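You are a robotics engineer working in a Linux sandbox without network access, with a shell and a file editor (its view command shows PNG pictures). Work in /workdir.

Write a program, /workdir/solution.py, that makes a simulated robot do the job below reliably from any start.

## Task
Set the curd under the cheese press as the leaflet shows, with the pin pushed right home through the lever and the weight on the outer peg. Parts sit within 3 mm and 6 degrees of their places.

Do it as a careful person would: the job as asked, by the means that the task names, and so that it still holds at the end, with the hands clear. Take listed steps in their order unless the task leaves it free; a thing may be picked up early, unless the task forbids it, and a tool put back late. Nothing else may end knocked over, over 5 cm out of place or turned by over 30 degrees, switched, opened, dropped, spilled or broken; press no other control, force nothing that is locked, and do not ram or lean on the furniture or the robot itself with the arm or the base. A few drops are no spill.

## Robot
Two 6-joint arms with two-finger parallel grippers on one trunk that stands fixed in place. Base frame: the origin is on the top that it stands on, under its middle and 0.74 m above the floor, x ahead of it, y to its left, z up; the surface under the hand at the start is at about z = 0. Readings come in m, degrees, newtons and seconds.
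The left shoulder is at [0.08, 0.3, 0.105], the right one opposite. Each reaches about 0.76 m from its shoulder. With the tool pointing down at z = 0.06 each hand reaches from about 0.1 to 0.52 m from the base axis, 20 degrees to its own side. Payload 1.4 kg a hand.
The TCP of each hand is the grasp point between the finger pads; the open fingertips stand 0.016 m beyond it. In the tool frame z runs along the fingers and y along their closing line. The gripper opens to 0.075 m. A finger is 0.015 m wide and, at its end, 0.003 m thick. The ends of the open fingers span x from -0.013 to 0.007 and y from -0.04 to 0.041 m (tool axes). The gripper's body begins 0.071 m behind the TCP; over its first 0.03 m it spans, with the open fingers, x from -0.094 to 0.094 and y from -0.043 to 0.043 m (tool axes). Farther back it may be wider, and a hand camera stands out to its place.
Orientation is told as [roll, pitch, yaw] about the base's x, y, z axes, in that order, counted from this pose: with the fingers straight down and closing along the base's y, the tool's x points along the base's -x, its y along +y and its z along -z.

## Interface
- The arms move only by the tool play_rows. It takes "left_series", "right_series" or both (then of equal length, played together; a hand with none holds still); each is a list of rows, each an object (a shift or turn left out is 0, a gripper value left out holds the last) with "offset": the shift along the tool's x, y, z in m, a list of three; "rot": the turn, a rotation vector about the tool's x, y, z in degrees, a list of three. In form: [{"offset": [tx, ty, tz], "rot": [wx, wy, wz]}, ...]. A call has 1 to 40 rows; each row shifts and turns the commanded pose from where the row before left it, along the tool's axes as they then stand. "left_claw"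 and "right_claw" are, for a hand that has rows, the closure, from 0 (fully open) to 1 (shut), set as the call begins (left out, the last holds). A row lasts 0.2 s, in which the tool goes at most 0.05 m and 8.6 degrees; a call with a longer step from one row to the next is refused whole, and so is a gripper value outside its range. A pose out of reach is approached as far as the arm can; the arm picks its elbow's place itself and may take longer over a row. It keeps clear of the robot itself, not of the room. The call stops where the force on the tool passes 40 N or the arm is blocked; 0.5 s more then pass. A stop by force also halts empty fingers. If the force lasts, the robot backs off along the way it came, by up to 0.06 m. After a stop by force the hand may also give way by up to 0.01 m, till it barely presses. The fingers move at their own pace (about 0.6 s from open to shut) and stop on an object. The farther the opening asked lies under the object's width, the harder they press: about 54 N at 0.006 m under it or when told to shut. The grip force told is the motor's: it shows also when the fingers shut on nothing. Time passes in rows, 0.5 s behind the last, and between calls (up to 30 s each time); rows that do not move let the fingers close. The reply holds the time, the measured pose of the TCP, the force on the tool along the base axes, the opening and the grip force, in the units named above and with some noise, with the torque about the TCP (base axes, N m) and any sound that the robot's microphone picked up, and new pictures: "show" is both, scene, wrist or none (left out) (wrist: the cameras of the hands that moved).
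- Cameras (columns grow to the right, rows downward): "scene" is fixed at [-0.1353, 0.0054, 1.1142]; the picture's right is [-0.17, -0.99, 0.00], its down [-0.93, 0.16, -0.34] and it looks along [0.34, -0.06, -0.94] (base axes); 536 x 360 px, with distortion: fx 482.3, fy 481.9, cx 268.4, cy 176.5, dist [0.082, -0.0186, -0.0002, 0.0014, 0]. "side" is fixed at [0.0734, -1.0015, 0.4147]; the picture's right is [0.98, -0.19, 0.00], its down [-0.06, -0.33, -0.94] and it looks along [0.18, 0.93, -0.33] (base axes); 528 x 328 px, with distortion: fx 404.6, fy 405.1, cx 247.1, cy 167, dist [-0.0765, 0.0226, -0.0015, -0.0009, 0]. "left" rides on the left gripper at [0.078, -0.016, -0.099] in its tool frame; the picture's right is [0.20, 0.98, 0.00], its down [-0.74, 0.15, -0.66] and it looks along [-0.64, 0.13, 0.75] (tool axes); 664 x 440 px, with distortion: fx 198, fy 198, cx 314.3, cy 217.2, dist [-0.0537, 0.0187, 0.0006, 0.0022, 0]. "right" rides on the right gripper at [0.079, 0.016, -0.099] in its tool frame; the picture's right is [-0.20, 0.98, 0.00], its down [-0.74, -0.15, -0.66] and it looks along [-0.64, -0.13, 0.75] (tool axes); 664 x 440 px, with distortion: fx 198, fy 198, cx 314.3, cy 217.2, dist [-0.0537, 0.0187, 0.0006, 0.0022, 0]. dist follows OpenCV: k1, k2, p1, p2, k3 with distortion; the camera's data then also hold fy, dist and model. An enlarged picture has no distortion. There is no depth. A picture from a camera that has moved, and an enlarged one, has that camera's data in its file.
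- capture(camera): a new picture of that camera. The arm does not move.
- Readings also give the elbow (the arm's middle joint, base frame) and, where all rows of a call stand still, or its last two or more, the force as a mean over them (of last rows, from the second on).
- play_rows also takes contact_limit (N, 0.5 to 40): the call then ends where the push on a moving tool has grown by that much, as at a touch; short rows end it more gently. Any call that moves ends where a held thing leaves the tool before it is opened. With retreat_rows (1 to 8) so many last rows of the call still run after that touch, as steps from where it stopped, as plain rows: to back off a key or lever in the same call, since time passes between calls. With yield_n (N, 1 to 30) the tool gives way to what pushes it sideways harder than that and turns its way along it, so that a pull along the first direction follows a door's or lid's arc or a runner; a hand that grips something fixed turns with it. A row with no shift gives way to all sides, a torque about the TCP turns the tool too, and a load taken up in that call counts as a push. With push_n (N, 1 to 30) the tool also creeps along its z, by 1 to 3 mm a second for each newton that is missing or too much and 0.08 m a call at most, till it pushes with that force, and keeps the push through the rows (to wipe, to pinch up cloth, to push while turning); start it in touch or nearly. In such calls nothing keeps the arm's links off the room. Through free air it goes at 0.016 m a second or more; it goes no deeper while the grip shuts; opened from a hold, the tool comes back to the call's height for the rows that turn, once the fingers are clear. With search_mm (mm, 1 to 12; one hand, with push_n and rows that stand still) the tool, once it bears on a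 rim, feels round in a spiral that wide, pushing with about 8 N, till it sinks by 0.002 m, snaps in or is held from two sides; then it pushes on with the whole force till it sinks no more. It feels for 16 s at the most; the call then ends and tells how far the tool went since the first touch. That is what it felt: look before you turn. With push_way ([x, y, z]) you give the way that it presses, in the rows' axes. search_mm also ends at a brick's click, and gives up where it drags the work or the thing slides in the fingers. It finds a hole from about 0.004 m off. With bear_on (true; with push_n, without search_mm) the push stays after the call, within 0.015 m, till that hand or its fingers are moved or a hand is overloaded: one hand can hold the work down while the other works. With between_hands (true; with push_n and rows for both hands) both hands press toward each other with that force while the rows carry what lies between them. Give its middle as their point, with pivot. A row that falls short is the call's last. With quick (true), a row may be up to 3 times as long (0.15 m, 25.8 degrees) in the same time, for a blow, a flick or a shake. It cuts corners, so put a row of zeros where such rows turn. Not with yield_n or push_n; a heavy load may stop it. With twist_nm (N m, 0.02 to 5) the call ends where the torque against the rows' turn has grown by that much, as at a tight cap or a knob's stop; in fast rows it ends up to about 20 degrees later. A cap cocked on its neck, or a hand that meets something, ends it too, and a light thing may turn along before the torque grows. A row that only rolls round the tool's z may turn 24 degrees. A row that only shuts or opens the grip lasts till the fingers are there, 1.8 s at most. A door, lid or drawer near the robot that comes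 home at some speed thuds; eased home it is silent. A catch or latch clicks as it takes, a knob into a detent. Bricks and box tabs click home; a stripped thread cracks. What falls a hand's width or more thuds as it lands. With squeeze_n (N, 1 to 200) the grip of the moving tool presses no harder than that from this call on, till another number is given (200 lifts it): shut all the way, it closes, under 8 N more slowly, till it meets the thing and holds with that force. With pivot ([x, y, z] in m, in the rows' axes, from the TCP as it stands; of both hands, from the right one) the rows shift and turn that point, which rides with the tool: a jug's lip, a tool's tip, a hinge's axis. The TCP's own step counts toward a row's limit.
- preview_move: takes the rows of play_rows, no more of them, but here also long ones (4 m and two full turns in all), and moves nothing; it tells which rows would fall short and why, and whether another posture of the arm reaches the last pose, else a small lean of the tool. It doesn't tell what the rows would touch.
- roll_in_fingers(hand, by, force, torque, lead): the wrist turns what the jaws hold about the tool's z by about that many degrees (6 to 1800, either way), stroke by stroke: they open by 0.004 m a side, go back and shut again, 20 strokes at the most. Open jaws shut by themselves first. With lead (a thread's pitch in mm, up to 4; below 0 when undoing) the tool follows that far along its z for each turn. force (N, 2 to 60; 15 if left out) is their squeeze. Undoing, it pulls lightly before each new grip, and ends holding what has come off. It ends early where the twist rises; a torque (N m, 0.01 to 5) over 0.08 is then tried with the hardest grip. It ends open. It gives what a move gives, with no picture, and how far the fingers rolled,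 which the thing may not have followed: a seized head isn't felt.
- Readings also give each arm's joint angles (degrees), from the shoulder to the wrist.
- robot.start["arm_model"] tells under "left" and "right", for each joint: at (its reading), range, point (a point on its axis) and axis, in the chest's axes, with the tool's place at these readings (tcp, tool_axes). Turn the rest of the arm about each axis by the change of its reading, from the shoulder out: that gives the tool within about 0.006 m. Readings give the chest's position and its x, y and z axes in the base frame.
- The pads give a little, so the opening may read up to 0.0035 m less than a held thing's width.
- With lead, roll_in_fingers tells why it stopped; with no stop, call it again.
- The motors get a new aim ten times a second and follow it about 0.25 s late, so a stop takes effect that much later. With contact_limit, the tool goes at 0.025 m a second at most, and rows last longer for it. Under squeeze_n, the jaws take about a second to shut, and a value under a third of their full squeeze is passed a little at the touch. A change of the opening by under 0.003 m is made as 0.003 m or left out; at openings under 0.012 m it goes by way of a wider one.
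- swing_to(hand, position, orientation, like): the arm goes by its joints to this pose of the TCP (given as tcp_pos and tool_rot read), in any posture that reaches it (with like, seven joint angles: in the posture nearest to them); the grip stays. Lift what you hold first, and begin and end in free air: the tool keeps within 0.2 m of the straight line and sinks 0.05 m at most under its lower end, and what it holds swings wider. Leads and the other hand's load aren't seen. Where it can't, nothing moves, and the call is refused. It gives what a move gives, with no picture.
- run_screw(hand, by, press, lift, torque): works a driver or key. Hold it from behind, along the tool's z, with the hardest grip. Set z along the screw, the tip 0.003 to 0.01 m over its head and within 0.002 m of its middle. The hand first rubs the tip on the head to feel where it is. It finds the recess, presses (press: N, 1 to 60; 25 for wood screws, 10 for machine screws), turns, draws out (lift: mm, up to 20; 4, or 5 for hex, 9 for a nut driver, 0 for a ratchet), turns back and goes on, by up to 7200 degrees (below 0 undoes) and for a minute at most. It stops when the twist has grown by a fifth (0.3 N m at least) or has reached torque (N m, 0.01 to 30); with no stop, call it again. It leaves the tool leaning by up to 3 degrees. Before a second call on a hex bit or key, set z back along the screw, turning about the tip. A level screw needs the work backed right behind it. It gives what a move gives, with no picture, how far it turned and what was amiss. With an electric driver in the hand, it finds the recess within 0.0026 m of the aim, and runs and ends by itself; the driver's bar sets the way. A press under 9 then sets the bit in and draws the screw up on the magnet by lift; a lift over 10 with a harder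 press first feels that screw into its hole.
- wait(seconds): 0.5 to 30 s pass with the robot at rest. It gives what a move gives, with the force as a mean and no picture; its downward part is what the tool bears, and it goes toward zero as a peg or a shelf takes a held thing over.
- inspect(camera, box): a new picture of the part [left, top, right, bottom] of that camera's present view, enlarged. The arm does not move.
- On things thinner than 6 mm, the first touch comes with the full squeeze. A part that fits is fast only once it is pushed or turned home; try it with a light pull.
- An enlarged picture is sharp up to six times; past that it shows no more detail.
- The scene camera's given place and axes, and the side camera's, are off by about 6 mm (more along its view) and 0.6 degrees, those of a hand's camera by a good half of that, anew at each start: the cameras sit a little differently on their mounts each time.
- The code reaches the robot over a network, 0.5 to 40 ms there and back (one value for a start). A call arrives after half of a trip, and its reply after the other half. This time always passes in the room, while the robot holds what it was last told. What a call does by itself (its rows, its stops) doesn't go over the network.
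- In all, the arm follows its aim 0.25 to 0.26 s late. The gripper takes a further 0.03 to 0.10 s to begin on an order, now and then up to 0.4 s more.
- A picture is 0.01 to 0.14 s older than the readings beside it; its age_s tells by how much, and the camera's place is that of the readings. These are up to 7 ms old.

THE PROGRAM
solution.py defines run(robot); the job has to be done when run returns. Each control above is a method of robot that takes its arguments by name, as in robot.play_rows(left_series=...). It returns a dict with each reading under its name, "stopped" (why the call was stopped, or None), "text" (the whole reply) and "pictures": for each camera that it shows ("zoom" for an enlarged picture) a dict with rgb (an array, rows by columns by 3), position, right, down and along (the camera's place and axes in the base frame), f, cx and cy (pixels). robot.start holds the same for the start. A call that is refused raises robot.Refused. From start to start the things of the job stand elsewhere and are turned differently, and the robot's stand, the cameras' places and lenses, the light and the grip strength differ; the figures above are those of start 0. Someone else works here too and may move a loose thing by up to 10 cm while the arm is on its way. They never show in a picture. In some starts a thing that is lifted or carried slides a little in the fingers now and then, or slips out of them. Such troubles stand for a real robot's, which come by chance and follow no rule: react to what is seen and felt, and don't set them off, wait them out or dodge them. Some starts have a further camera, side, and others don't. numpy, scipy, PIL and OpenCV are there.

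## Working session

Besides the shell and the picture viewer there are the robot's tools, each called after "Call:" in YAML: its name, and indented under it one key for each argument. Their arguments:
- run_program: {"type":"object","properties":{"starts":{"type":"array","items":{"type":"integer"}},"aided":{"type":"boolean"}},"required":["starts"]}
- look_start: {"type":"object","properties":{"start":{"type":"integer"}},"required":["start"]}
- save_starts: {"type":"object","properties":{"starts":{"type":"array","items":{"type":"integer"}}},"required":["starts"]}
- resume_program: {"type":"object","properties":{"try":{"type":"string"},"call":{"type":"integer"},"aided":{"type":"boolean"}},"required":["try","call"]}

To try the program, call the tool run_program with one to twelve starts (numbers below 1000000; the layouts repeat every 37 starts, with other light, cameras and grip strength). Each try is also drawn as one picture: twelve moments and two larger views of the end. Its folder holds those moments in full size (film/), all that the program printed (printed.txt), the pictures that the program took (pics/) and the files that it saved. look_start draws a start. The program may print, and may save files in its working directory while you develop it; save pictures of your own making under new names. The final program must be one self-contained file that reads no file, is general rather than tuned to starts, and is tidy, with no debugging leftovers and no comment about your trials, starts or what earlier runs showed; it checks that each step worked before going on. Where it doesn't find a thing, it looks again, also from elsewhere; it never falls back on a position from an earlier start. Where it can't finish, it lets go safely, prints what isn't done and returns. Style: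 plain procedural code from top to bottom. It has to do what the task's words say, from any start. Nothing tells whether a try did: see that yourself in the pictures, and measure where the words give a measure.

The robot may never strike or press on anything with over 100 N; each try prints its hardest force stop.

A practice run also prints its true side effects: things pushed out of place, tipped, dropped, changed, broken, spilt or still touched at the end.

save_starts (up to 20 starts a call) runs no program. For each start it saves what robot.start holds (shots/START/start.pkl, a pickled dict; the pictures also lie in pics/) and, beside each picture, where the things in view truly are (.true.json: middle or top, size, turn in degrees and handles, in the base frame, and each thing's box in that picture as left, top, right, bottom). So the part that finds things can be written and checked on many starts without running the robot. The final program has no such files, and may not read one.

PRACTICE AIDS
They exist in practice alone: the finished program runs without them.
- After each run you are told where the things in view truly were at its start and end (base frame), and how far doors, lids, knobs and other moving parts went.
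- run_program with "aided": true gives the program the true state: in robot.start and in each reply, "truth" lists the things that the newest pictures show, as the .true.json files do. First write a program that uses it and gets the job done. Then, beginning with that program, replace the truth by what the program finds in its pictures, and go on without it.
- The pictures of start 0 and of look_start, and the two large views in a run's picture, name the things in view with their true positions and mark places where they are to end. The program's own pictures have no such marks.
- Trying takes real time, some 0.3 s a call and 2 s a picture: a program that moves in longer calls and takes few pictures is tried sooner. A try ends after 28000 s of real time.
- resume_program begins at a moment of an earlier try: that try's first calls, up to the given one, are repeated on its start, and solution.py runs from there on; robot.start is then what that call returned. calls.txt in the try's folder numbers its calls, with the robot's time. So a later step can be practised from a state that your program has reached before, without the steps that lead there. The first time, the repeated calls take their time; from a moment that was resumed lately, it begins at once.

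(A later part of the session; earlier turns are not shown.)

```bash
cd /workdir; cat src/a_core.py src/b_shapes.py src/c_vision.py
```

```text
"""Assemble the lever cheese press: dish, mould, curd, follower, push rod, lever, pin, weight.

Things are found by fitting their shapes to the pictures. The press serves as the
gauge on which the cameras and the arms' joint errors are calibrated. Units are metres and radians.
"""
import cv2
import numpy as np
from scipy.optimize import least_squares
from scipy.sparse.csgraph import dijkstra
from scipy.spatial import ConvexHull
from scipy.spatial.transform import Rotation

MM = 0.001
DEG = np.pi / 180
X, Y, Z = np.eye(3)
HANDS = ("left", "right")


class Trouble(Exception):
    """A step did not work out."""


# ---------------------------------------------------------------- poses (4 x 4, stackable)

def unit(v):
    return v / np.maximum(np.linalg.norm(v, axis=-1, keepdims=True), 1e-12)


def pose(rot=np.eye(3), pos=(0, 0, 0)):
    rot, pos = np.asarray(rot, float), np.asarray(pos, float)
    out = np.zeros(np.broadcast_shapes(rot.shape[:-2], pos.shape[:-1]) + (4, 4))
    out[..., :3, :3], out[..., :3, 3], out[..., 3, 3] = rot, pos, 1
    return out


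def shift(pos):
    return pose(pos=pos)


def turn(axis, angle):
    """Turn about coordinate axis 0, 1 or 2."""
    rot = np.zeros(np.shape(angle) + (3, 3))
    i, j = (axis + 1) % 3, (axis + 2) % 3
    rot[..., axis, axis] = 1
    rot[..., i, i] = rot[..., j, j] = np.cos(angle)
    rot[..., j, i], rot[..., i, j] = np.sin(angle), -np.sin(angle)
    return pose(rot)


def twist(v):
    """Pose from a shift and a rotation vector."""
    v = np.asarray(v, float)
    return pose(Rotation.from_rotvec(v[..., 3:].reshape(-1, 3)).as_matrix().reshape(v.shape[:-1] + (3, 3)), v[..., :3])


def untwist(frame):
    rot = Rotation.from_matrix(frame[..., :3, :3].reshape(-1, 3, 3)).as_rotvec()
    return np.concatenate([frame[..., :3, 3], rot.reshape(frame.shape[:-2] + (3,))], -1)


def inverse(frame):
    rot = np.swapaxes(frame[..., :3, :3], -1, -2)
    return pose(rot, -(rot @ frame[..., :3, 3:])[..., 0])


def carry(frame, points):
    """Points (n x 3) taken through one pose or a stack of poses."""
    return np.asarray(points) @ np.swapaxes(frame[..., :3, :3], -1, -2) + frame[..., None, :3, 3]


def nudged(frame, v):
    """The pose shifted, and turned about its own origin, along the world's axes."""
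    step = twist(v)
    return pose(step[..., :3, :3] @ frame[..., :3, :3], step[..., :3, 3] + frame[..., :3, 3])


def gap_between(frame, goal):
    """The nudge that takes a pose to the goal."""
    return untwist(pose(goal[..., :3, :3] @ np.swapaxes(frame[..., :3, :3], -1, -2), goal[..., :3, 3] - frame[..., :3, 3]))


def grid(*axes):
    return np.stack(np.meshgrid(*axes, indexing="ij"), -1).reshape(-1, len(axes))


def span(half, step):
    return np.arange(-round(half / step), round(half / step) + 1) * step


def batches(count, size):
    return [slice(first, first + size) for first in range(0, count, size)]


def spread(along, about, rot=np.eye(3)):
    """Covariance of a nudge from deviations along and about the axes of rot."""
    full = np.kron(np.eye(2), rot)
    return full @ np.diag(np.r_[np.broadcast_to(along, 3), np.broadcast_to(about, 3)] ** 2) @ full.T


def spread_at(frame, source, covariance):
    """Covariance of a pose that hangs rigidly on another with this covariance."""
    lever = np.eye(6)
    lever[:3, 3:] = np.cross(frame[:3, 3] - source[:3, 3], np.eye(3))
    return lever @ covariance @ lever.T


# ---------------------------------------------------------------- arm kinematics
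# Joints: base yaw, shoulder, elbow, wrist pitch, wrist side (0 in the arm's plane), roll.

SHOULDER = {"left": np.array([0.06, 0.3, 0.105]), "right": np.array([0.06, -0.3, 0.105])}
LINKS = [((0, 0, 0), 2), ((0.02, 0, 0), 1), ((0, 0, 0.264), 1), ((-0.06, 0, 0.245), 1), ((0, 0, 0.074), 0), ((0, 0, 0), 2)]
TCP = np.array([0.044, 0, 0.1664])
LIMITS = {"left": np.radians([[-173, -88, 20, -88, -88, -118], [148, 118, 175, 88, 88, 118]]),
          "right": np.radians([[-148, -88, 20, -88, -88, -118], [173, 118, 175, 88, 88, 118]])}
DOWN = turn(1, np.pi)
MOUNT = {hand: shift((0.0790, -0.0163 * side, -0.0990)) @ turn(2, (90 - 11.71 * side) * DEG) @ turn(0, -41.04 * DEG)
         for hand, side in zip(HANDS, (1, -1))}


def link_frames(hand, q):
    """Frames of the six links and of the tool."""
    frames, frame = [], shift(SHOULDER[hand])
    for (offset, axis), angle in zip(LINKS, np.moveaxis(q, -1, 0)):
        frame = frame @ shift(offset) @ turn(axis, angle)
        frames.append(frame)
    return frames + [frame @ shift(TCP)]


def solve_joints(hand, tool):
    """Joint angles for tool poses; NaN where a pose is out of reach."""
    upper, fore, kink = 0.264, np.hypot(0.245, 0.06), np.arctan2(0.06, 0.245)
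    wrist = tool[..., :3, 3] - tool[..., :3, :3] @ TCP - SHOULDER[hand]
    yaw = np.arctan2(wrist[..., 1], wrist[..., 0])
    rot = turn(2, -yaw) @ tool
    side = -np.arcsin(np.clip(rot[..., 1, 2], -1, 1))
    pitch = np.arctan2(rot[..., 0, 2], rot[..., 2, 2]) % (2 * np.pi)
    rest = turn(0, -side) @ turn(1, -pitch) @ rot
    out = np.hypot(wrist[..., 0], wrist[..., 1]) - 0.02 - 0.074 * np.sin(pitch)
    up = wrist[..., 2] - 0.074 * np.cos(pitch)
    bend = (out ** 2 + up ** 2 - upper ** 2 - fore ** 2) / (2 * upper * fore)
    elbow = np.where(abs(bend) < 1, np.arccos(np.clip(bend, -1, 1)), np.nan)
    shoulder = np.arctan2(out, up) - np.arctan2(fore * np.sin(elbow), upper + fore * bend)
    return np.stack([yaw, shoulder, elbow + kink, pitch - shoulder - elbow - kink, side,
                     np.arctan2(rest[..., 1, 0], rest[..., 0, 0])], -1)


def read_tool(reply, hand):
    rot = Rotation.from_euler("xyz", reply[hand + "_tool_rot"], degrees=True).as_matrix()
    return pose(rot, reply[hand + "_tcp_pos"]) @ DOWN


# ---------------------------------------------------------------- shapes (given in mm)
# A solid is a block, a tube or a convex hull. An edge sample is a row of
# point, tangent, the two faces' normals, rounding radius, and side (for a cylinder's outline).

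def block(low, high, colour=None, at=np.eye(4)):
    low, high = np.array(low) * MM, np.array(high) * MM
    half = abs(high - low) / 2
    planes = np.c_[np.vstack([np.eye(3), -np.eye(3)]), -np.tile(half, 2)]
    return dict(at=at @ shift((low + high) / 2), half=half, planes=planes, size=np.linalg.norm(half), colour=colour)


def tube(outer, inner, bottom, top, colour=None, at=np.eye(4)):
    half = (top - bottom) / 2 * MM
    return dict(at=at @ shift(Z * (top + bottom) / 2 * MM), radii=(outer * MM, inner * MM), half=np.array([outer * MM, outer * MM, half]),
                size=np.hypot(outer * MM, half), colour=colour)


def hull(points):
    points = np.array(points) * MM
    middle = points.mean(0)
    planes = np.unique(ConvexHull(points - middle).equations.round(7), axis=0)
    return dict(at=shift(middle), planes=planes, size=np.linalg.norm(points - middle, axis=1).max(), colour=None)


def rod_between(start, end, radius):
    axis = unit(end - start)
    across = unit(np.cross(axis, Y + 0.01 * X))
    return tube(radius / MM, 0, 0, np.linalg.norm(end - start) / MM, at=pose(np.c_[across, np.cross(axis, across), axis], start))


def placed(solids, frame):
    return [dict(solid, at=frame @ solid["at"]) for solid in solids]


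def ray_depth(solid, origins, rays, inset=0.0):
    """Distance along each ray to the solid, shrunk by the inset; infinite for a miss."""
    rot = solid["at"][:3, :3]
    start, way = (origins - solid["at"][:3, 3]) @ rot, rays @ rot
    if "planes" in solid:
        height = start @ solid["planes"][:, :3].T + solid["planes"][:, 3] + inset
        rate = way @ solid["planes"][:, :3].T + 1e-12
        near = np.where(rate < 0, -height / rate, 0).max(-1).clip(0)
        far = np.where(rate > 0, -height / rate, np.inf).min(-1)
    else:
        outer, inner = solid["radii"]
        ends = [(side * (solid["half"][2] - inset) - start[..., 2]) / (way[..., 2] + 1e-12) for side in (-1, 1)]
        flat = (way[..., :2] ** 2).sum(-1) + 1e-12
        middle = -(start[..., :2] * way[..., :2]).sum(-1) / flat
        miss = (start[..., :2] ** 2).sum(-1) / flat - middle ** 2
        wall, bore = [np.sqrt((r ** 2 / flat - miss).clip(0)) for r in (outer - inset, inner + inset if inner else 0)]
        near = np.maximum(np.minimum(*ends), middle - wall).clip(0)
        near = np.where(abs(near - middle) < bore, middle + bore, near)
        far = np.minimum(np.maximum(*ends), middle + wall)
    return np.where(near < far, near, np.inf)


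def distance_to(solid, points):
    """Signed distance of points from a solid; for a hull, a lower bound of it."""
    local = (points - solid["at"][:3, 3]) @ solid["at"][:3, :3]
    if "half" not in solid:
        return (local @ solid["planes"][:, :3].T + solid["planes"][:, 3]).max(-1)
    if "radii" in solid:
        outer, inner = solid["radii"]
        radius = np.hypot(local[..., 0], local[..., 1])
        beyond = np.stack([np.maximum(radius - outer, inner - radius if inner else -1), abs(local[..., 2]) - solid["half"][2]], -1)
    else:
        beyond = abs(local) - solid["half"]
    return np.linalg.norm(beyond.clip(0), axis=-1) + beyond.max(-1).clip(None, 0)


def skin_points(solid):
    """Points on the outside of a block or a tube."""
    steps = [np.linspace(-half, half, 2 + int(half / (8 * MM))) for half in solid["half"]]
    if "radii" in solid:
        angle, height = grid(np.arange(0, 360, 22.5) * DEG, steps[2]).T
        points = np.c_[solid["radii"][0] * np.cos(angle), solid["radii"][0] * np.sin(angle), height]
    else:
        points = grid(*steps)
    return carry(solid["at"], points)


def edge(start, end, normal_a, normal_b, count, radius=0, side=0):
    start, end = np.array(start) * MM, np.array(end) * MM
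    points = start + (np.arange(count)[:, None] + 0.5) / count * (end - start)
    return np.c_[points, np.tile(np.r_[unit(end - start), normal_a, normal_b, radius * MM, side], (count, 1))]


def moved_edges(edges, frame):
    ways = edges[:, 3:12].reshape(-1, 3, 3) @ frame[:3, :3].T
    return np.c_[carry(frame, edges[:, :3]), ways.reshape(-1, 9), edges[:, 12:]]


def turned_edges(profile, count=48, at=np.eye(4), skip=(), soft=()):
    """Edges of a turned profile of (radius, height) corners, listed up the outside and in over the top.

    A soft corner shows only where it is the outline.
    """
    profile = np.array(profile, float)
    slope = unit(np.diff(profile, axis=0))
    normals = np.c_[slope[:, 1], np.zeros(len(slope)), -slope[:, 0]]
    spins = turn(2, np.arange(count) * 2 * np.pi / count)[:, :3, :3]
    rows = []
    for i, (radius, height) in enumerate(profile[:-1]):
        if i > 0 and i not in skip:
            parts = [spins @ v for v in ((radius * MM, 0, height * MM), Y, normals[i - 1], normals[i])]
            rows.append(np.hstack(parts + [np.tile([1e-6 * (i in soft), 0], (count, 1))]))
        top = profile[i + 1]
        if top[0] == radius and top[1] > height + 3:
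            samples = int(np.clip((top[1] - height) / 2, 3, 14))
            rows += [edge((0, 0, height), (0, 0, top[1]), 0 * X, 0 * X, samples, radius, side) for side in (1, -1)]
    return moved_edges(np.vstack(rows), at)


def block_edges(low, high, counts, radius=0):
    """Edges of a block, with so many samples on those along x, y and z."""
    rows, axes = [], np.eye(3)
    inner = np.array([low, high], float) + [[radius], [-radius]]
    for k, a, b in grid(range(3), range(2), range(2)):
        i, j = (k + 1) % 3, (k + 2) % 3
        corner = inner[a, i] * axes[i] + inner[b, j] * axes[j]
        if counts[k]:
            rows.append(edge(corner + inner[0, k] * axes[k], corner + inner[1, k] * axes[k],
                             (2 * a - 1) * axes[i], (2 * b - 1) * axes[j], counts[k], radius))
    return np.vstack(rows)


def body(edges, solids):
    skin = np.vstack([skin_points(solid) for solid in solids])
    middle = (skin.min(0) + skin.max(0)) / 2
    return dict(edges=np.vstack(edges), solids=solids, skin=skin, middle=middle, size=np.linalg.norm(skin - middle, axis=1).max())


def squeezed_curd(way, ratio):
    """The curd's shape, narrowed along a direction."""
    shape = BODIES["curd"]
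    edges, squash = shape["edges"].copy(), np.eye(3) + (ratio - 1) * np.outer(way, way)
    edges[:, :3] = (edges[:, :3] - shape["middle"]) @ squash + shape["middle"]
    edges[:, 3:6] = unit(edges[:, 3:6] @ squash)
    edges[:, 12] *= 1 + (ratio - 1) * (1 - way[2] ** 2)
    return dict(shape, edges=edges, solids=[tube(24 * ratio, 0, 4, 44, "cream")])


def mouth_edges(radius, face, at):
    """The rims of a countersunk hole along y, on the faces at +-face."""
    return [turned_edges([(radius + 1, face), (radius, face), (radius - 1, face - 1)], 20, at @ turn(0, side * np.pi / 2)) for side in (1, -1)]


def press_body():
    """Origin on the table under the ring's middle; x runs along the lever, away from the post."""
    edges = [block_edges((-125, -65, 0), (155, 65, 20), (40, 20, 0), 2),
             turned_edges([(56, 19), (56, 20), (56, 24), (50.7, 24), (50.7, 20), (50.7, 19)], 60)[:240],
             block_edges((-119, -19.5, 20), (-75, 19.5, 139), (0, 0, 24), 1.6),
             block_edges((-119, -19.5, 139), (-75, 19.5, 166), (0, 0, 6)),
             edge((-75, -7.5, 139), (-75, 7.5, 139), X, Z, 6),
             edge((-117, -16, 168.3), (-117, 16, 168.3), Z, unit(Z - X), 8)]
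    edges += mouth_edges(5.9, 19.5, shift(HINGE))
    solids = [block((-125, -65, 0), (155, 65, 20), "wood"), tube(56, 50.7, 20, 24),
              block((-119, -19.5, 20), (-75, 19.5, 139), "wood"), block((-119, -19.5, 139), (-105.5, 19.5, 167), "wood")]
    for side in (1, -1):
        solids.append(block((-105.5, 7.5 * side, 139), (-75, 19.5 * side, 167), "wood"))
        solids += [tube(8, 0, 20, 26, at=shift((x * MM, 52 * side * MM, 0))) for x in (-112, 142)]
        edges.append(edge((-75, 7.5 * side, 139), (-75, 7.5 * side, 166), X, -side * Y, 8))
        for y, out in ((19.5 * side, side), (7.5 * side, -side)):
            bevel = unit(Z + out * Y)
            edges.append(edge((-102, y - 2 * out, 168.3), (-78, y - 2 * out, 168.3), Z, bevel, 8))
            edges.append(edge((-102, y, 166.2), (-78, y, 166.2), out * Y, bevel, 8))
    return body(edges, solids)


def lever_body():
    """Origin in the middle of the pivot hole; x runs toward the pegs."""
    edges = [block_edges((-15, -7, -11), (15, 7, 11), (8, 4, 6)), block_edges((15, -7, -11), (230, 7, 11), (40, 0, 0), 1.5),
             block_edges((215, -7, -11), (230, 7, 11), (0, 4, 6), 1.5)] + mouth_edges(5.5, 7, np.eye(4))
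    solids = [block((-15, -7, -11), (15, 7, 11), "brass"), block((15, -6.7, -10.7), (229.7, 6.7, 10.7), "wood")]
    for x in PEGS:
        at = shift(x * X)
        edges.append(turned_edges([(0, 11), (15, 11), (15, 14), (4, 14), (4, 27), (2.3, 30), (0, 30)], 24, at, skip=(3, 4)))
        solids += [tube(15, 0, 11, 14, "brass", at), tube(4, 0, 14, 28, None, at)]
    return body(edges, solids)

< truncated lines 332-347 >
...]),
    "curd": body([turned_edges([(0, 0), (22.9, 0), (25.2, 3.2), (25.2, 44.8), (22.9, 48), (0, 48)], soft=(2, 3))],
                 [tube(25.2, 0, 3.2, 44.8, "cream"), tube(22.9, 0, 0, 48, "cream")]),
    "follower": body([turned_edges([(0, 0), (24.5, 0), (26, 1.5), (26, 11), (25.2, 12.2), (12, 12.2), (12, 36), (8.1, 36), (6.6, 34.5), (6.6, 20)])],
                     [tube(26, 0, 1.5, 11, "wood"), tube(24.5, 0, 0, 12.2, "wood"), tube(12, 8.1, 12, 36, "wood"), tube(8.5, 6.6, 12, 34.5)]),
    "rod": body([turned_edges([(0, 0), (4.1, 0), (6, 1), (6, 13.8), (9, 13.8), (9, 37.8), (12, 37.8), (12, 43), (11, 44), (0, 44)], 32, skip=(3, 5))],
                [tube(6, 0, 1, 14, "grey"), tube(9, 0, 13.8, 38, "grey"), tube(12, 0, 37.8, 43, "grey"), tube(11, 0, 43, 44, "grey"),
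                 tube(4.1, 0, 0, 1)]),
    "lever": lever_body(),
    "pin": body([turned_edges([(0, -20), (8.5, -20), (9.9, -18.7), (9.9, 0), (4, 0), (4, 43.3), (2.3, 47.3), (0, 47.3)], 24, skip=(4, 5), soft=(2,))],
                [tube(9.9, 0, -18.7, 0, "red"), tube(8.5, 0, -20, 0, "red"), tube(4, 0, 0, 43.3), tube(2.3, 0, 43, 47.3)]),
    "weight": body([turned_edges([(0, 0), (21, 0), (22.5, 1.3), (22.5, 43), (20.5, 45), (0, 45)])],
                   [tube(22.5, 0, 1.3, 43, "black"), tube(20.5, 0, 0, 45, "black")]),
    "slate": body([turned_edges([(0, 0), (44, 0), (44, 7), (0, 7)])], [tube(44, 0, 0, 7, "black")]),
    "lever rest": blocks_body([((-86, -25, 0), (-74, 25, 14)), ((74, -25, 0), (86, 25, 14)), ((-74, -9, 0), (74, 9, 6))], "white"),
    "pin rest": blocks_body([((-22, -35, 0), (22, 35, 5)), ((-11, 5, 5), (-6, 28, 27)), ((6, 5, 5), (11, 28, 27)), ((-5, -20, 5), (5, -12, 13))], "white"),
    "rod rest": body([block_edges((-25, -25, 0), (25, 25, 5), (10, 10, 0)), turned_edges([(0, 5), (14, 5), (14, 20), (6.5, 20), (6.5, 5)], 32)],
                     [block((-25, -25, 0), (25, 25, 5), "white"), tube(14, 6.5, 5, 20, "white")]),
    "cheeses": body([block_edges((-120, -57, 0), (120, 57, 14), (20, 10, 0))]
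                    + [turned_edges([(0, 14), (28, 14), (28, 54), (0, 54)], 32, shift(x * MM * X)) for x in (-75, 0, 75)],
                    [tube(28, 0, 14, 54, "orange", shift(x * MM * X)) for x in (0, -75, 75)] + [block((-120, -57, 0), (120, 57, 14))]),
    "leaflet": body([moved_edges(block_edges((-210, 0, 0), (210, 1, 305), (40, 0, 30)), LEAFLET_LEAN)],
                    [block((-209, -0.2, 1), (209, 2, 11), "white", LEAFLET_LEAN), block((-210, 0, 0), (210, 2, 305), None, LEAFLET_LEAN),
                     block((-205, 10, 0), (205, 190, 3)), block((-205, 110, 0), (205, 190, 180))]),
}

# The mast with the robot's head and the arms' feet, in the base frame.
FEET = blocks_body([((25.5, y - 99.5, 0), (94.5, y + 99.5, 5)) for y in (300, -300)], "black")
MAST = [tube(55, 0, 0, 40), tube(42, 0, 40, 100), rod_between(0.05 * Z, np.array([-0.165, 0, 0.6]), 0.024),
        block((-178, -50, 600), (-86, 55, 665))]
TRUNK = MAST + FEET["solids"]
COLUMNS = {hand: tube(44, 0, 0, 140, at=shift(SHOULDER[hand] * (1, 1, 0))) for hand in HANDS}
# The robot keeps its hands out of the whole hull round an arm's foot and column.
BASES = [solid for hand in HANDS for solid in placed([hull(np.vstack([grid((-35, 35), (-100, 100), [0]), grid((-35, 35), (-45, 45), [120])]))],
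                                                     shift(SHOULDER[hand] * (1, 1, 0)))]
UPPER_ARM = tube(36, 0, -30, 300)

FINGER = [(16, -4, 2), (12, -8, 2.5), (0, -19, 4.5), (-15, -34, 7.5), (-31, -50, 14), (-40, -65, 18), (-51, -94, 23), (-62, -94, 23)]


def finger_section(z):
    """Rear edge and thickness of a finger at a height along the tool, in mm; its front edge is at x = 6.5."""
    table = np.array(FINGER[::-1], float)
    return np.interp(z, table[:, 0], table[:, 1]), np.interp(z, table[:, 0], table[:, 2])


def finger_hulls(side):
    return [hull([(x, side * y, z) for z, rear, thick in rows for x in (rear - 1, 7.5) for y in (-0.7, thick + 1)])
            for rows in ([(17, -4, 2)] + FINGER[1:4], FINGER[3:5], FINGER[4:])]


def finger_balls():
    """Balls (x, y, z, radius) that fill the finger on the +y side when the gripper is shut."""
    balls = []
    for z in (14.7, 11, 7, 2, -4, -11, -19, -28, -38, -50):
        rear, thick = finger_section(z)
        radius = thick / 2
        count = min(6, 2 + int((6.5 - rear) / max(2 * radius, 6)))
        balls += [(x, radius, z, radius) for x in np.linspace(rear + radius, 6.5 - radius, count)]
    return np.array(balls) * MM


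FINGER_HULLS = {side: finger_hulls(side) for side in (1, -1)}
FINGER_BALLS = finger_balls()
PADS = shift(9 * MM * Z)
PALM = [block((-94, -50, -86), (8, 50, -60)), tube(32, 0, -200, -86, at=shift((-0.044, 0, 0)))]
PALM_BALLS = np.array([(x, y, -73, 16) for x in (-82, -56, -30, -4) for y in (-48, -16, 16, 48)]
                      + [(-44, 0, z, 36) for z in (-105, -140, -175)] + [(x, 0, -113, 20) for x in (10, 45)]
                      + [(83, y, -104, 22) for y in (-16, 16)]) * MM
LINK_BALLS = {1: np.array([(0, 0, z, 44) for z in range(64, 280, 50)]) * MM,
              2: np.array([(-60, 0, z, 38) for z in range(10, 260, 47)]) * MM,
              3: np.array([(0, 0, 0, 42), (-45, 0, 10, 38), (-60, 0, 72, 40)]) * MM}


# ---------------------------------------------------------------- pictures
# A view is a pinhole picture with its camera's pose ("at") and the solids that may hide things in it.

def camera_pose(picture):
    return pose(Rotation.from_matrix(np.c_[picture["right"], picture["down"], picture["along"]]).as_matrix(), picture["position"])


def make_view(picture, at, hiders):
    rgb, focal = picture["rgb"], picture["f"]
    if picture.get("dist") is not None:
        lens = [np.array([[focal, 0, picture["cx"]], [0, fy, picture["cy"]], [0, 0, 1]]) for fy in (picture.get("fy", focal), focal)]
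        maps = cv2.initUndistortRectifyMap(lens[0], np.array(picture["dist"]), None, lens[1], rgb.shape[1::-1], cv2.CV_32FC1)
        rgb = cv2.remap(rgb, *maps, cv2.INTER_LINEAR, borderMode=cv2.BORDER_REPLICATE)
    return dict(rgb=rgb, log=np.log(rgb.astype(np.float32) + 12), f=focal, centre=np.array([picture["cx"], picture["cy"]]),
                covered=np.pad(np.ones(np.subtract(rgb.shape[:2], 6), np.uint8), 3), at=at, hiders=hiders, cache={})


def pixels(view, points):
    local = (points - view["at"][:3, 3]) @ view["at"][:3, :3]
    return view["f"] * local[..., :2] / np.maximum(local[..., 2:], 1e-3) + view["centre"]


def rays_through(view, pixel):
    flat = (pixel - view["centre"]) / view["f"]
    return unit(np.concatenate([flat, np.ones_like(flat[..., :1])], -1)) @ view["at"][:3, :3].T


def in_picture(view, pixel):
    return sample(view["covered"], pixel) > 0.5


def pixel_sizes(view, points):
    """The size of a pixel at each point, in a few steps."""
    depths = np.log2(np.maximum((points - view["at"][:3, 3]) @ view["at"][:3, 2], 0.02))
    return 2 ** (depths.mean() + np.round(depths - depths.mean())) / view["f"]


def sample(image, pixel):
    """Values of an image at any array of pixels."""
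    flat = pixel.reshape(-1, 2).clip(-1, 4000).astype(np.float32)
    rows = np.resize(flat, (len(flat) // 1000 + 1, 1000, 2))
    values = cv2.remap(image, rows, None, cv2.INTER_LINEAR, borderMode=cv2.BORDER_REPLICATE)
    return values.reshape((-1,) + image.shape[2:])[:len(flat)].reshape(pixel.shape[:-1] + image.shape[2:])


def in_sight(eye, points, solids, inset=0.3 * MM):
    """Which points no solid hides from the eye."""
    free = np.ones(len(points), bool)
    centres, sizes = np.reshape([solid["at"][:3, 3] for solid in solids], (-1, 3)) - eye, np.array([solid["size"] for solid in solids])
    for batch in batches(len(points), 5000):
        some = points[batch]
        rays, length = unit(eye - some), np.linalg.norm(eye - some, axis=-1)
        along = (-rays @ centres.T).clip(0, length[:, None])
        near = (centres ** 2).sum(1) + along * (along + 2 * rays @ centres.T) < (sizes - inset) ** 2
        for k in np.flatnonzero(near.any(0)):
            free[batch][near[:, k]] &= ray_depth(solids[k], some[near[:, k]], rays[near[:, k]], inset) > length[near[:, k]]
    return free


def outline(view, shape, frame, others):
    """The edge samples that a view should show: points, pixels, pixel normals and weights."""
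    eye = view["at"][:3, 3]
    edges = moved_edges(shape["edges"], frame)
    point, tangent, normal_a, normal_b = edges[:, 0:3], edges[:, 3:6], edges[:, 6:9], edges[:, 9:12]
    radius, side = edges[:, 12:13], edges[:, 13:14]
    sight = point - eye
    square = sight - tangent * (sight * tangent).sum(1, keepdims=True)
    across = unit(np.cross(tangent, square))
    across *= np.where(side != 0, side, np.sign((across * (normal_a + normal_b)).sum(1, keepdims=True) + 1e-9))
    near = np.minimum(radius / np.linalg.norm(square, axis=1, keepdims=True), 0.99)
    points = point + radius * (across * np.sqrt(1 - near ** 2) - near * unit(square))
    front_a, front_b = (sight * normal_a).sum(1) < 0, (sight * normal_b).sum(1) < 0
    rim = (side[:, 0] != 0) | (front_a != front_b)
    keep = (rim | (front_a & front_b & (radius[:, 0] == 0))) & in_picture(view, pixels(view, points))
    points, tangent, rim = points[keep], tangent[keep], rim[keep]
    probes = points + 0.2 * MM * across[keep] * rim[:, None] + MM * unit(eye - points)
    keep = in_sight(eye, probes, placed(shape["solids"], frame) + others + view["hiders"])
    points, tangent, rim = points[keep], tangent[keep], rim[keep]
    pixel = pixels(view, points)
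    way = unit(pixels(view, points + 0.1 * MM * tangent) - pixel)
    return points, pixel, way[:, ::-1] * (1, -1), np.where(rim, 1.0, 0.5)


def edge_field(view, blur):
    """Direction of the picture's edges (doubled angle), with their contrast levelled."""
    key = ("field", blur)
    if key not in view["cache"]:
        fine = max(0.8, blur / 4)
        light, xx, yy, xy = view["log"].mean(2), 0, 0, 0
        for k in range(4):
            image = cv2.GaussianBlur(2 * (view["log"][..., k] - light) if k < 3 else light, (0, 0), fine)
            dx, dy = [cv2.Sobel(image, cv2.CV_32F, *order, scale=fine / 4) for order in ((1, 0), (0, 1))]
            xx, yy, xy = xx + dx * dx, yy + dy * dy, xy + dx * dy
        field = np.dstack([xx - yy, 2 * xy]) / (xx + yy + 0.06 ** 2)[..., None]
        view["cache"][key] = cv2.GaussianBlur(field, (0, 0), blur) * (0.7 + 0.7 * blur / fine)
    return view["cache"][key]


def edge_match(view, pixel, normal, blur):
    field = sample(edge_field(view, float(np.round(np.clip(blur, 1, 12)))), pixel)
    value = field[..., 0] * (normal[:, 0] ** 2 - normal[:, 1] ** 2) + field[..., 1] * 2 * normal[:, 0] * normal[:, 1]
    return np.minimum(value, 1) * in_picture(view, pixel)


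def nearest_edges(view, pixel, normal, reach):
    """Offset to the best edge within reach along each normal, and how clear that edge is."""
    step = max(1, round(reach / 8))
    count = int(np.ceil(reach / step)) + 1
    if ("soft", step) not in view["cache"]:
        view["cache"]["soft", step] = cv2.GaussianBlur(view["log"], (0, 0), 0.7 * step)
    offsets = np.arange(-count - 1, count + 2)
    line = pixel[:, None] + step * offsets[:, None] * normal[:, None]
    beside = step * normal[:, None, ::-1] * (1, -1)
    profile = sum(sample(view["cache"]["soft", step], line + k * beside) for k in (-2, 0, 2)) / 3
    change = profile[:, 2:] - profile[:, :-2]
    light = change.mean(2)
    strength = np.sqrt(light ** 2 + 4 * ((change - light[..., None]) ** 2).sum(2))
    before, here, after = strength[:, :-2], strength[:, 1:-1], strength[:, 2:]
    offsets = offsets[2:-2]
    merit = ((here >= before) & (here > after)) * here / (here + 0.15) * np.exp(-0.5 * (offsets / (0.6 * count)) ** 2)
    best = np.arange(len(pixel)), merit.argmax(1)
    fraction = 0.5 * (before - after)[best] / np.minimum((before - 2 * here + after)[best], -1e-6)
    clear = (merit[best] > 0) * np.clip((here[best] - 0.025) / 0.1, 0, 1)
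    return (offsets[best[1]] + fraction.clip(-1, 1)) * step, clear


def fit_pose(shape, frame, view, others, prior, reaches):
    """Pull a shape onto the edges in a view, seeking them within ever shorter reaches (mm). The prior is a pose and its covariance.

    Gives the pose, what the edges alone tell of it (an information matrix), and the share of edges found.
    """
    stiff = np.linalg.inv(prior[1])
    for reach in np.array(reaches) * MM:
        points, pixel, normal, weight = outline(view, shape, frame, others)
        if len(points) < 8:
            return frame, np.zeros((6, 6)), 0
        sizes, (offset, clear) = pixel_sizes(view, points), np.zeros((2, len(points)))
        for size in np.unique(sizes):
            band = sizes == size
            offset[band], clear[band] = nearest_edges(view, pixel[band], normal[band], max(reach / size, 2))
        local, aim, noise = carry(inverse(frame), points), (pixel * normal).sum(1) + offset, np.maximum(0.6, reach / sizes / 2.5)
        for _ in range(3):
            points = carry(frame, local)
            error = (pixels(view, points) * normal).sum(1) - aim
            eye = (points - view["at"][:3, 3]) @ view["at"][:3, :3]
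            slope = view["f"] / eye[:, 2:] * np.c_[normal, -(normal * eye[:, :2]).sum(1) / eye[:, 2]] @ view["at"][:3, :3].T
            rows = np.c_[slope, np.cross(points - frame[:3, 3], slope)]
            trust = weight * clear / (1 + (error / noise) ** 2) ** 2 / noise ** 2 / 5
            told = rows.T @ (trust[:, None] * rows)
            frame = nudged(frame, -np.linalg.solve(told + stiff, rows.T @ (trust * error) + stiff @ gap_between(prior[0], frame)))
    found = (clear > 0.1) & (abs(error) < np.maximum(1, 0.35 * MM / sizes))
    return frame, told, weight @ found / max(weight.sum(), 20)


def plan_view(tiles, at, hiders):
    """Join a camera's enlarged pictures into one that looks straight down at the table, a millimetre a pixel."""
    eye = at[:3, 3]
    plan = pose(np.array([-Y, -X, -Z]).T, eye)
    picture = dict(rgb=np.zeros((900, 1500, 3), np.uint8), f=eye[2] / MM, cx=750 - eye[1] / MM, cy=800 - eye[0] / MM)
    lens = np.array([[picture["f"], 0, picture["cx"]], [0, picture["f"], picture["cy"]], [0, 0, 1]])
    total, weight = np.zeros((900, 1500, 3), np.float32), np.full((900, 1500), 1e-6, np.float32)
    for tile in tiles:
        warp = lens @ plan[:3, :3].T @ at[:3, :3] @ np.linalg.inv([[tile["f"], 0, tile["cx"]], [0, tile["f"], tile["cy"]], [0, 0, 1]])
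        inside = cv2.distanceTransform(np.pad(np.ones(np.subtract(tile["rgb"].shape[:2], 4), np.uint8), 2), cv2.DIST_L1, 3)
        share = cv2.warpPerspective(inside, warp, (1500, 900))
        total += share[..., None] * cv2.warpPerspective(tile["rgb"], warp, (1500, 900), flags=cv2.INTER_CUBIC)
        weight += share
    total /= weight[..., None]
    picture["rgb"] = cv2.convertScaleAbs(total)
    return dict(make_view(picture, plan, hiders), covered=np.pad(weight[1:-1, 1:-1] > 3, 1).astype(np.uint8))
```

```bash
cd /workdir; sed -n 178,198p src/b_shapes.py; cat src/d_arms.py src/e_motion.py
```

```text
        solids += [tube(15, 0, 11, 14, "brass", at), tube(4, 0, 14, 28, None, at)]
    return body(edges, solids)


def blocks_body(blocks, colour):
    edges = [block_edges(low, high, np.clip(np.subtract(high, low) // 5, 0, 16).astype(int)) for low, high in blocks]
    return body(edges, [block(low, high, colour) for low, high in blocks])


HINGE = np.array([-90, 0, 150]) * MM
PEGS = (160 * MM, 210 * MM)
LEAFLET_LEAN = turn(0, -30 * DEG)
BODIES = {
    "press": press_body(),
    "dish": body([turned_edges([(0, 0), (49.8, 0), (49.8, 19.2), (49.8, 21.8), (47.4, 21.8), (47.4, 19.4), (47.4, 3.7), (34.7, 3.7), (34.7, 9.7),
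                                (32.5, 9.7), (30.8, 8), (30.8, 3.7), (0, 3.7)], 60, skip=(6, 9), soft=(3, 4))],
                 [tube(47.4, 0, 0, 3.7, "grey"), tube(49.8, 47.4, 0, 21.8), tube(34.7, 30.8, 3.7, 8, "grey"), tube(34.7, 32.5, 8, 9.7, "grey")]),
    "mould": body([turned_edges([(27, 0), (30.1, 0), (30.1, 70), (28.6, 70), (27, 68.5), (27, 0), (30.1, 0)])],
                  [tube(30.1, 27, 0, 68.5, "grey"), tube(30.1, 28.6, 68.5, 70)]),
    "curd": body([turned_edges([(0, 0), (22.9, 0), (25.2, 3.2), (25.2, 44.8), (22.9, 48), (0, 48)], soft=(2, 3))],
                 [tube(25.2, 0, 3.2, 44.8, "cream"), tube(22.9, 0, 0, 48, "cream")]),
# ---------------------------------------------------------------- the arms as they really stand
# An arm's errors are its joint offsets, its joints' give under gravity, its camera's mount and its foot.

MASSES = [(1, (0, 0, 0.132), 1.47), (2, (-0.054, 0, 0.122), 0.98), (3, (0, 0, 0.05), 0.46), (4, (0, 0, 0), 0.35), (5, (0, 0, 0.07), 0.7)]
USUAL_ERRORS = np.r_[np.zeros(6), np.array([0, 0.03, 0.03, 0.45, 0.45, 0.45]) * DEG, np.zeros(12)]
ERROR_SPREAD = np.r_[np.array([0.5, 0.5, 0.5, 3, 3, 3]) * DEG, np.array([0.01, 0.05, 0.05, 0.25, 0.25, 0.25]) * DEG,
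                     np.array([3, 3, 6]) * MM, [0.3 * DEG] * 3, np.array([10, 10, 4]) * MM, [0.1 * DEG] * 3]
OPEN = 75 * MM


def gravity_torques(hand, q, load):
    frames, torques = link_frames(hand, q), np.zeros(np.shape(q))
    for link, point, mass in MASSES + [(6, (0, 0, 0), load)]:
        where = frames[link][..., :3, :3] @ point + frames[link][..., :3, 3]
        for j, (_, axis) in enumerate(LINKS[:link + 1]):
            lever, way = where - frames[j][..., :3, 3], frames[j][..., :3, axis]
            torques[..., j] += 9.81 * mass * (lever[..., 0] * way[..., 1] - lever[..., 1] * way[..., 0])
    return torques


def joint_errors(arm, q):
    return arm["errors"][:6] + arm["errors"][6:12] * gravity_torques(arm["hand"], q, arm["load"])


def foot_pose(arm):
    return shift(SHOULDER[arm["hand"]]) @ twist(arm["errors"][18:]) @ shift(-SHOULDER[arm["hand"]])


def true_frames(arm, q):
    """Where the links and the tool are when the joints read q."""
    foot = foot_pose(arm)
    return [foot @ frame for frame in link_frames(arm["hand"], q + joint_errors(arm, q))]


def camera_mount(arm):
    return MOUNT[arm["hand"]] @ twist(arm["errors"][12:18])


def tool_pose(arm):
    return true_frames(arm, arm["q"])[-1]


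def joints_for(arm, tool):
    """The joint readings at which the tool really has these poses."""
    true = solve_joints(arm["hand"], inverse(foot_pose(arm)) @ tool)
    return true - joint_errors(arm, true - joint_errors(arm, true))


def posture_for(arm, tool):
    """Like joints_for; but where a joint would pass its limit, the tool leans a little, with the pads in their place."""
    low, high = LIMITS[arm["hand"]]
    q = joints_for(arm, tool)
    for _ in range(4):
        leaning = true_frames(arm, q.clip(low, high))[-1][..., :3, :3]
        q = joints_for(arm, pose(leaning, (tool @ PADS)[..., :3, 3]) @ inverse(PADS))
    return q.clip(low, high)


def joint_room(arm, q):
    """How far a posture is from the joints' limits and from having the wrist over the base axis; negative out of reach."""
    low, high = LIMITS[arm["hand"]]
    slopes = np.cumsum(q[..., 1:4], -1)
    out = 0.02 + np.sin(slopes) @ (0.264, 0.245, 0.074) - 0.06 * np.cos(slopes[..., 1])
    return np.nan_to_num(np.minimum(np.minimum(q - low, high - q).min(-1), 4 * (out - 0.07)), nan=-1)


def gripper_solids(gap):
    return PALM + [solid for side in (1, -1) for solid in placed(FINGER_HULLS[side], shift(side * gap / 2 * Y))]


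def finger_pair(gap):
    finger = FINGER_BALLS + np.multiply.outer(gap, (0, 0.5, 0, 0))[..., None, :]
    return np.concatenate([finger, finger * (1, -1, 1, 1)], -2)


def gripper_balls(gap):
    return np.vstack([PALM_BALLS, finger_pair(gap)])


def arm_solids(arm):
    frames = true_frames(arm, arm["q"])
    solids = [COLUMNS[arm["hand"]]] + placed(gripper_solids(arm["gap"]), frames[-1])
    for link, balls in LINK_BALLS.items():
        ends = carry(frames[link], balls[[0, -1], :3])
        way = unit(ends[1] - ends[0]) * 0.03
        solids.append(rod_between(ends[0] - way, ends[1] + way, balls[:, 3].max()))
    return solids


def middle_of(name, frame):
    return carry(frame, [BODIES[name]["middle"]])[..., 0, :]


def thing_solids(cell, but=()):
    return [solid for name, frame in cell["things"].items() if name not in but for solid in placed(BODIES[name]["solids"], frame)]


def obstacles(cell, arm, but=()):
    """All that the arm must keep clear of."""
    others = [solid for other in cell["arms"].values() if other is not arm for solid in arm_solids(other)]
    return TRUNK + cell["walls"] + others + thing_solids(cell, but)


def ball_clearance(frames, balls, solids, horizon=0.06):
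    """Least distance of the balls, in each of the frames, from the table and the solids, up to the horizon."""
    centres = carry(frames, balls[..., :3])
    radii = np.broadcast_to(balls[..., 3], centres.shape[:-1])
    least = np.minimum(centres[..., 2] - radii, horizon).min(-1)
    middle = centres.mean(-2)
    reach = (np.linalg.norm(centres - middle[..., None, :], axis=-1) + radii).max(-1)
    for solid in solids:
        near = distance_to(solid, middle) - reach < least
        if near.any():
            least[near] = np.minimum(least[near], (distance_to(solid, centres[near]) - radii[near]).min(-1))
    return least


def link_clearance(frames, solids):
    return np.min([ball_clearance(frames[link], balls, solids) for link, balls in LINK_BALLS.items()], axis=0)


def own_clearance(frames, balls):
    """Clearance of balls that ride with the tool from the arm's own upper arm and from the arms' bases."""
    upper = distance_to(UPPER_ARM, carry(inverse(frames[1]) @ frames[-1], balls[..., :3]))
    bases = [distance_to(base, carry(frames[-1], balls[..., :3])) for base in BASES]
    return (np.min(bases + [upper], axis=0) - balls[..., 3]).min(-1)


def load_balls(name, grip):
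    """The skin of a part in the tool's frame, as balls without size."""
    return np.pad(carry(grip, BODIES[name]["skin"]), ((0, 0), (0, 1)))


def clearance(arm, q, solids):
    """Clearance of the arm, with what it holds, in each of the postures."""
    frames = true_frames(arm, q)
    balls = gripper_balls(arm["gap"])
    if arm["held"]:
        balls = np.vstack([balls, load_balls(arm["held"], arm["grip"])])
    return np.min([link_clearance(frames, solids), own_clearance(frames, balls), ball_clearance(frames[-1], balls, solids)], axis=0)


# ---------------------------------------------------------------- moving

JOINT_REACH = np.array([0.35, 0.45, 0.4, 0.27, 0.2, 0.15])
JOINT_SIGNS = {hand: np.array([sign, 1, 1, 1, sign, sign]) for hand, sign in zip(HANDS, (-1, 1))}
READY = np.radians([0, -20, 90, 60, 0, 0])
# The way from ready to leaning back out of the scene camera's view; its rows straddle the base axis.
LEANING_BACK = np.linspace(READY, np.radians([0, -65, 52, 70, 0, 0]), 13)


def note_readings(cell, reply):
    for hand, arm in cell["arms"].items():
        if hand + "_tcp_pos" in reply:
            arm.update(read=read_tool(reply, hand), gap=reply[hand + "_finger_gap"], force=np.array(reply[hand + "_contact_force"]))
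            rough = np.radians(np.delete(reply[hand + "_joint angles"], 2) - (0, 0, 0, 0, 90, 0)) * JOINT_SIGNS[hand]
            exact = solve_joints(hand, arm["read"])
            arm["q"] = exact if abs(exact - rough).max() < DEG else rough


def rows_through(arm, tools):
    tools = np.concatenate([[arm["read"]], tools])
    return [dict(offset=step[:3].tolist(), rot=np.degrees(step[3:]).tolist()) for step in untwist(inverse(tools[:-1]) @ tools[1:])]


def play(cell, arm, tools, **options):
    """Take the tool through poses, given as the arm reads them. Tells why it stopped, if it did."""
    rows = rows_through(arm, tools)
    for batch in batches(len(rows), 40):
        reply = cell["robot"].play_rows(**{arm["hand"] + "_series": rows[batch]}, **options)
        note_readings(cell, reply)
        if reply["stopped"]:
            return reply["stopped"]
    return None


def robot_agrees(cell, arm, tool):
    """Ask the robot whether it would take the tool to this pose, or would keep it off its own body."""
    q = np.linspace(arm["q"], posture_for(arm, tool), 21)[1:]
    text = cell["robot"].preview_move(**{arm["hand"] + "_series": rows_through(arm, link_frames(arm["hand"], q)[-1])})["text"]
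    return "no clear posture" not in text or f"{len(q)} (" not in text


def play_joints(cell, arm, corners, pace=0.04, **options):
    """Go along straight lines in joint space, at most the pace in a row, easing in and out."""
    corners = np.vstack([arm["q"], corners])
    fine = np.vstack([np.linspace(a, b, 40)[1:] for a, b in zip(corners, corners[1:])])
    fine = np.vstack([arm["q"], fine])
    tools = link_frames(arm["hand"], fine)[-1]
    steps = untwist(inverse(tools[:-1]) @ tools[1:])
    effort = np.maximum(np.linalg.norm(steps[:, :3], axis=1) / pace, np.linalg.norm(steps[:, 3:], axis=1) / min(7.5 * DEG, 4 * pace))
    effort = np.r_[0, np.cumsum(effort + 1e-9)]
    beats = np.arange(int(effort[-1]) + 3)
    speeds = np.minimum(np.minimum(beats + 1, beats[::-1] + 1) / 3, 1)
    marks = np.cumsum(speeds) / speeds.sum() * effort[-1]
    rows = np.stack([np.interp(marks, effort, joint) for joint in fine.T], -1)
    return play(cell, arm, link_frames(arm["hand"], rows)[-1], **options)


def expect_free(cell, stopped):
    if stopped:
        cell["upset"] = True
        raise Trouble(stopped)


def lean_over(cell, arm, postures):
    """Go on from the nearest of these postures to the last. Tells if the arm got there."""
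    for _ in range(5):
        nearest = abs(postures - arm["q"])[:, 1:4].sum(1).argmin()
        if nearest == len(postures) - 1:
            return True
        play(cell, arm, link_frames(arm["hand"], postures[nearest:])[-1])
    return False


def joint_distance(a, b):
    return np.linalg.norm((a - b) * JOINT_REACH, axis=-1)


def lift_toward_ready(q, share):
    return q + share * (READY - q) * (0, 1, 1, 1, 1, 0)


def shortest_free_way(nodes, free):
    """The corners of the shortest free way from the first posture to the second, through any of the others, or None."""
    lengths, checked = joint_distance(nodes[:, None], nodes) + 0.02, set()
    for _ in range(400):
        before = dijkstra(lengths, indices=1, return_predecessors=True)[1]
        if before[0] < 0:
            break
        route = [0]
        while route[-1] != 1:
            route.append(before[route[-1]])
        for a, b in zip(route, route[1:]):
            if (a, b) not in checked and not free(np.linspace(nodes[a], nodes[b], 2 + int(lengths[a, b] / 0.012))).all():
                lengths[a, b] = lengths[b, a] = 0
                break
            checked.add((a, b))
        else:
            return nodes[route[1:]]
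    return None


def find_path(cell, arm, goal):
    """Corners of a short way through joint space that keeps clear of everything."""
    solids, ends = obstacles(cell, arm), np.array([arm["q"], goal])
    margin = 18 * MM if arm["calibrated"] else 45 * MM
    at_ends = clearance(arm, ends, solids)

    def free(q):
        need = np.minimum(at_ends - 3 * MM + recovery * joint_distance(q[:, None], ends), margin).min(1)
        return (clearance(arm, q, solids) > need) & (joint_room(arm, q) > min(2 * DEG, joint_room(arm, ends).min() - DEG))

    between = [ends[0] + share * (ends[1] - ends[0]) for share in (0, 0.25, 0.5, 0.75, 1)]
    raised = [joints_for(arm, shift(rise * Z) @ true_frames(arm, q)[-1]) for q in between for rise in (0.03, 0.06, 0.1, 0.15)]
    folded = np.array([lift_toward_ready(q, share) for q in between for share in (0.15, 0.3, 0.5, 0.75, 1)])
    for recovery, scatter in ((0.2, 20 * DEG), (0.1, 30 * DEG), (0.04, 12 * DEG), (0.04, 40 * DEG)):
        nodes = np.vstack([raised, folded, np.repeat(folded, 4, 0) + cell["dice"].normal(0, scatter, (4 * len(folded), 6))])
        nodes = nodes[joint_room(arm, nodes) > 3 * DEG]
        corners = shortest_free_way(np.vstack([ends, nodes[free(nodes)]]), free)
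        if corners is not None:
            return corners
    raise Trouble(f"the {arm['hand']} arm has no free way")


def stand_up(cell, arm):
    if arm["q"][1] < -35 * DEG and joint_room(arm, arm["q"]) < -0.2:
        lean_over(cell, arm, LEANING_BACK[::-1])


def travel(cell, arm, goal):
    """Go through free air to a posture."""
    stand_up(cell, arm)
    for _ in range(3):
        expect_free(cell, play_joints(cell, arm, find_path(cell, arm, goal), 0.025 if arm["held"] else 0.04))
        if joint_distance(arm["q"], goal) < 0.03:
            return
    raise Trouble(f"the {arm['hand']} arm does not get where it should")


def parked(arm):
    return joint_distance(arm["q"], LEANING_BACK[-1]) < 0.05


def park(cell, arm):
    for _ in range(0 if parked(arm) else 3):
        travel(cell, arm, READY)
        if lean_over(cell, arm, LEANING_BACK):
            return


def make_way(cell, arm):
    for other in cell["arms"].values():
        if other is not arm:
            park(cell, other)


def glide(cell, arm, tool, pace=0.012, **options):
    """Move the tool along a straight line, as far as the arm reaches. Tells why it stopped, if it did."""
    start = tool_pose(arm)
    gap = gap_between(start, tool)
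    count = int(max(np.linalg.norm(gap[:3]) / pace, np.linalg.norm(gap[3:]) / (4 * DEG))) + 1
    tools = nudged(start, np.linspace(0, 1, count + 1)[1:, None] * gap)
    tools = tools[np.logical_and.accumulate(joint_room(arm, joints_for(arm, tools)) > -7 * DEG)]
    return play(cell, arm, link_frames(arm["hand"], posture_for(arm, tools))[-1], **options) if len(tools) else None


def miss(frame, goal):
    """How far a pose is from its goal, counting a degree as a millimetre."""
    angle = np.arccos((((frame[..., :3, :3] * goal[..., :3, :3]).sum((-1, -2)) - 1) / 2).clip(-1, 1))
    return np.hypot(np.linalg.norm(frame[..., :3, 3] - goal[..., :3, 3], axis=-1), angle * MM / DEG)


def settle(cell, arm, tool, tolerance):
    """Bring the tool to a pose through free air, correcting for what the soft joints leave over."""
    attainable = true_frames(arm, posture_for(arm, tool))[-1]
    if not miss(attainable, tool) < 10 * MM:
        raise Trouble(f"the {arm['hand']} arm does not reach there")
    tool = attainable
    for _ in range(5):
        if miss(tool_pose(arm), tool) < tolerance:
            break
        expect_free(cell, glide(cell, arm, tool))
    say("settle", np.round(gap_between(tool_pose(arm), tool) * UNITS, 2), _)  #dbg
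    if miss(tool_pose(arm), tool) > 5 * MM:
        raise Trouble(f"the {arm['hand']} arm does not get where it should")


def feel_to(cell, arm, tool, limit, pace=0.004):
    """Move in a straight line until the pose is reached or something is in the way. Gives the distance left."""
    left = np.inf
    for _ in range(3):
        stopped = glide(cell, arm, tool, pace, contact_limit=limit)
        before, left = left, np.linalg.norm(gap_between(tool_pose(arm), tool)[:3])
        say("feel", np.round(gap_between(tool_pose(arm), tool) * UNITS, 1), arm["force"], stopped and stopped[:90])  #dbg
        if left < 2 * MM or left > before - 1.5 * MM:
            break
    return left


def set_fingers(cell, arm, gap, squeeze=30):
    if gap == 0 or abs(gap - arm["gap"]) > 3 * MM:
        closure = {arm["hand"] + "_claw": float(np.clip(1 - gap / OPEN, 0, 1))}
        play(cell, arm, np.array([arm["read"]] * (2 if gap else 4)), squeeze_n=squeeze, **closure)


def withdraw(cell, arm):
    glide(cell, arm, tool_pose(arm) @ shift(-0.045 * Z), 0.008)
```

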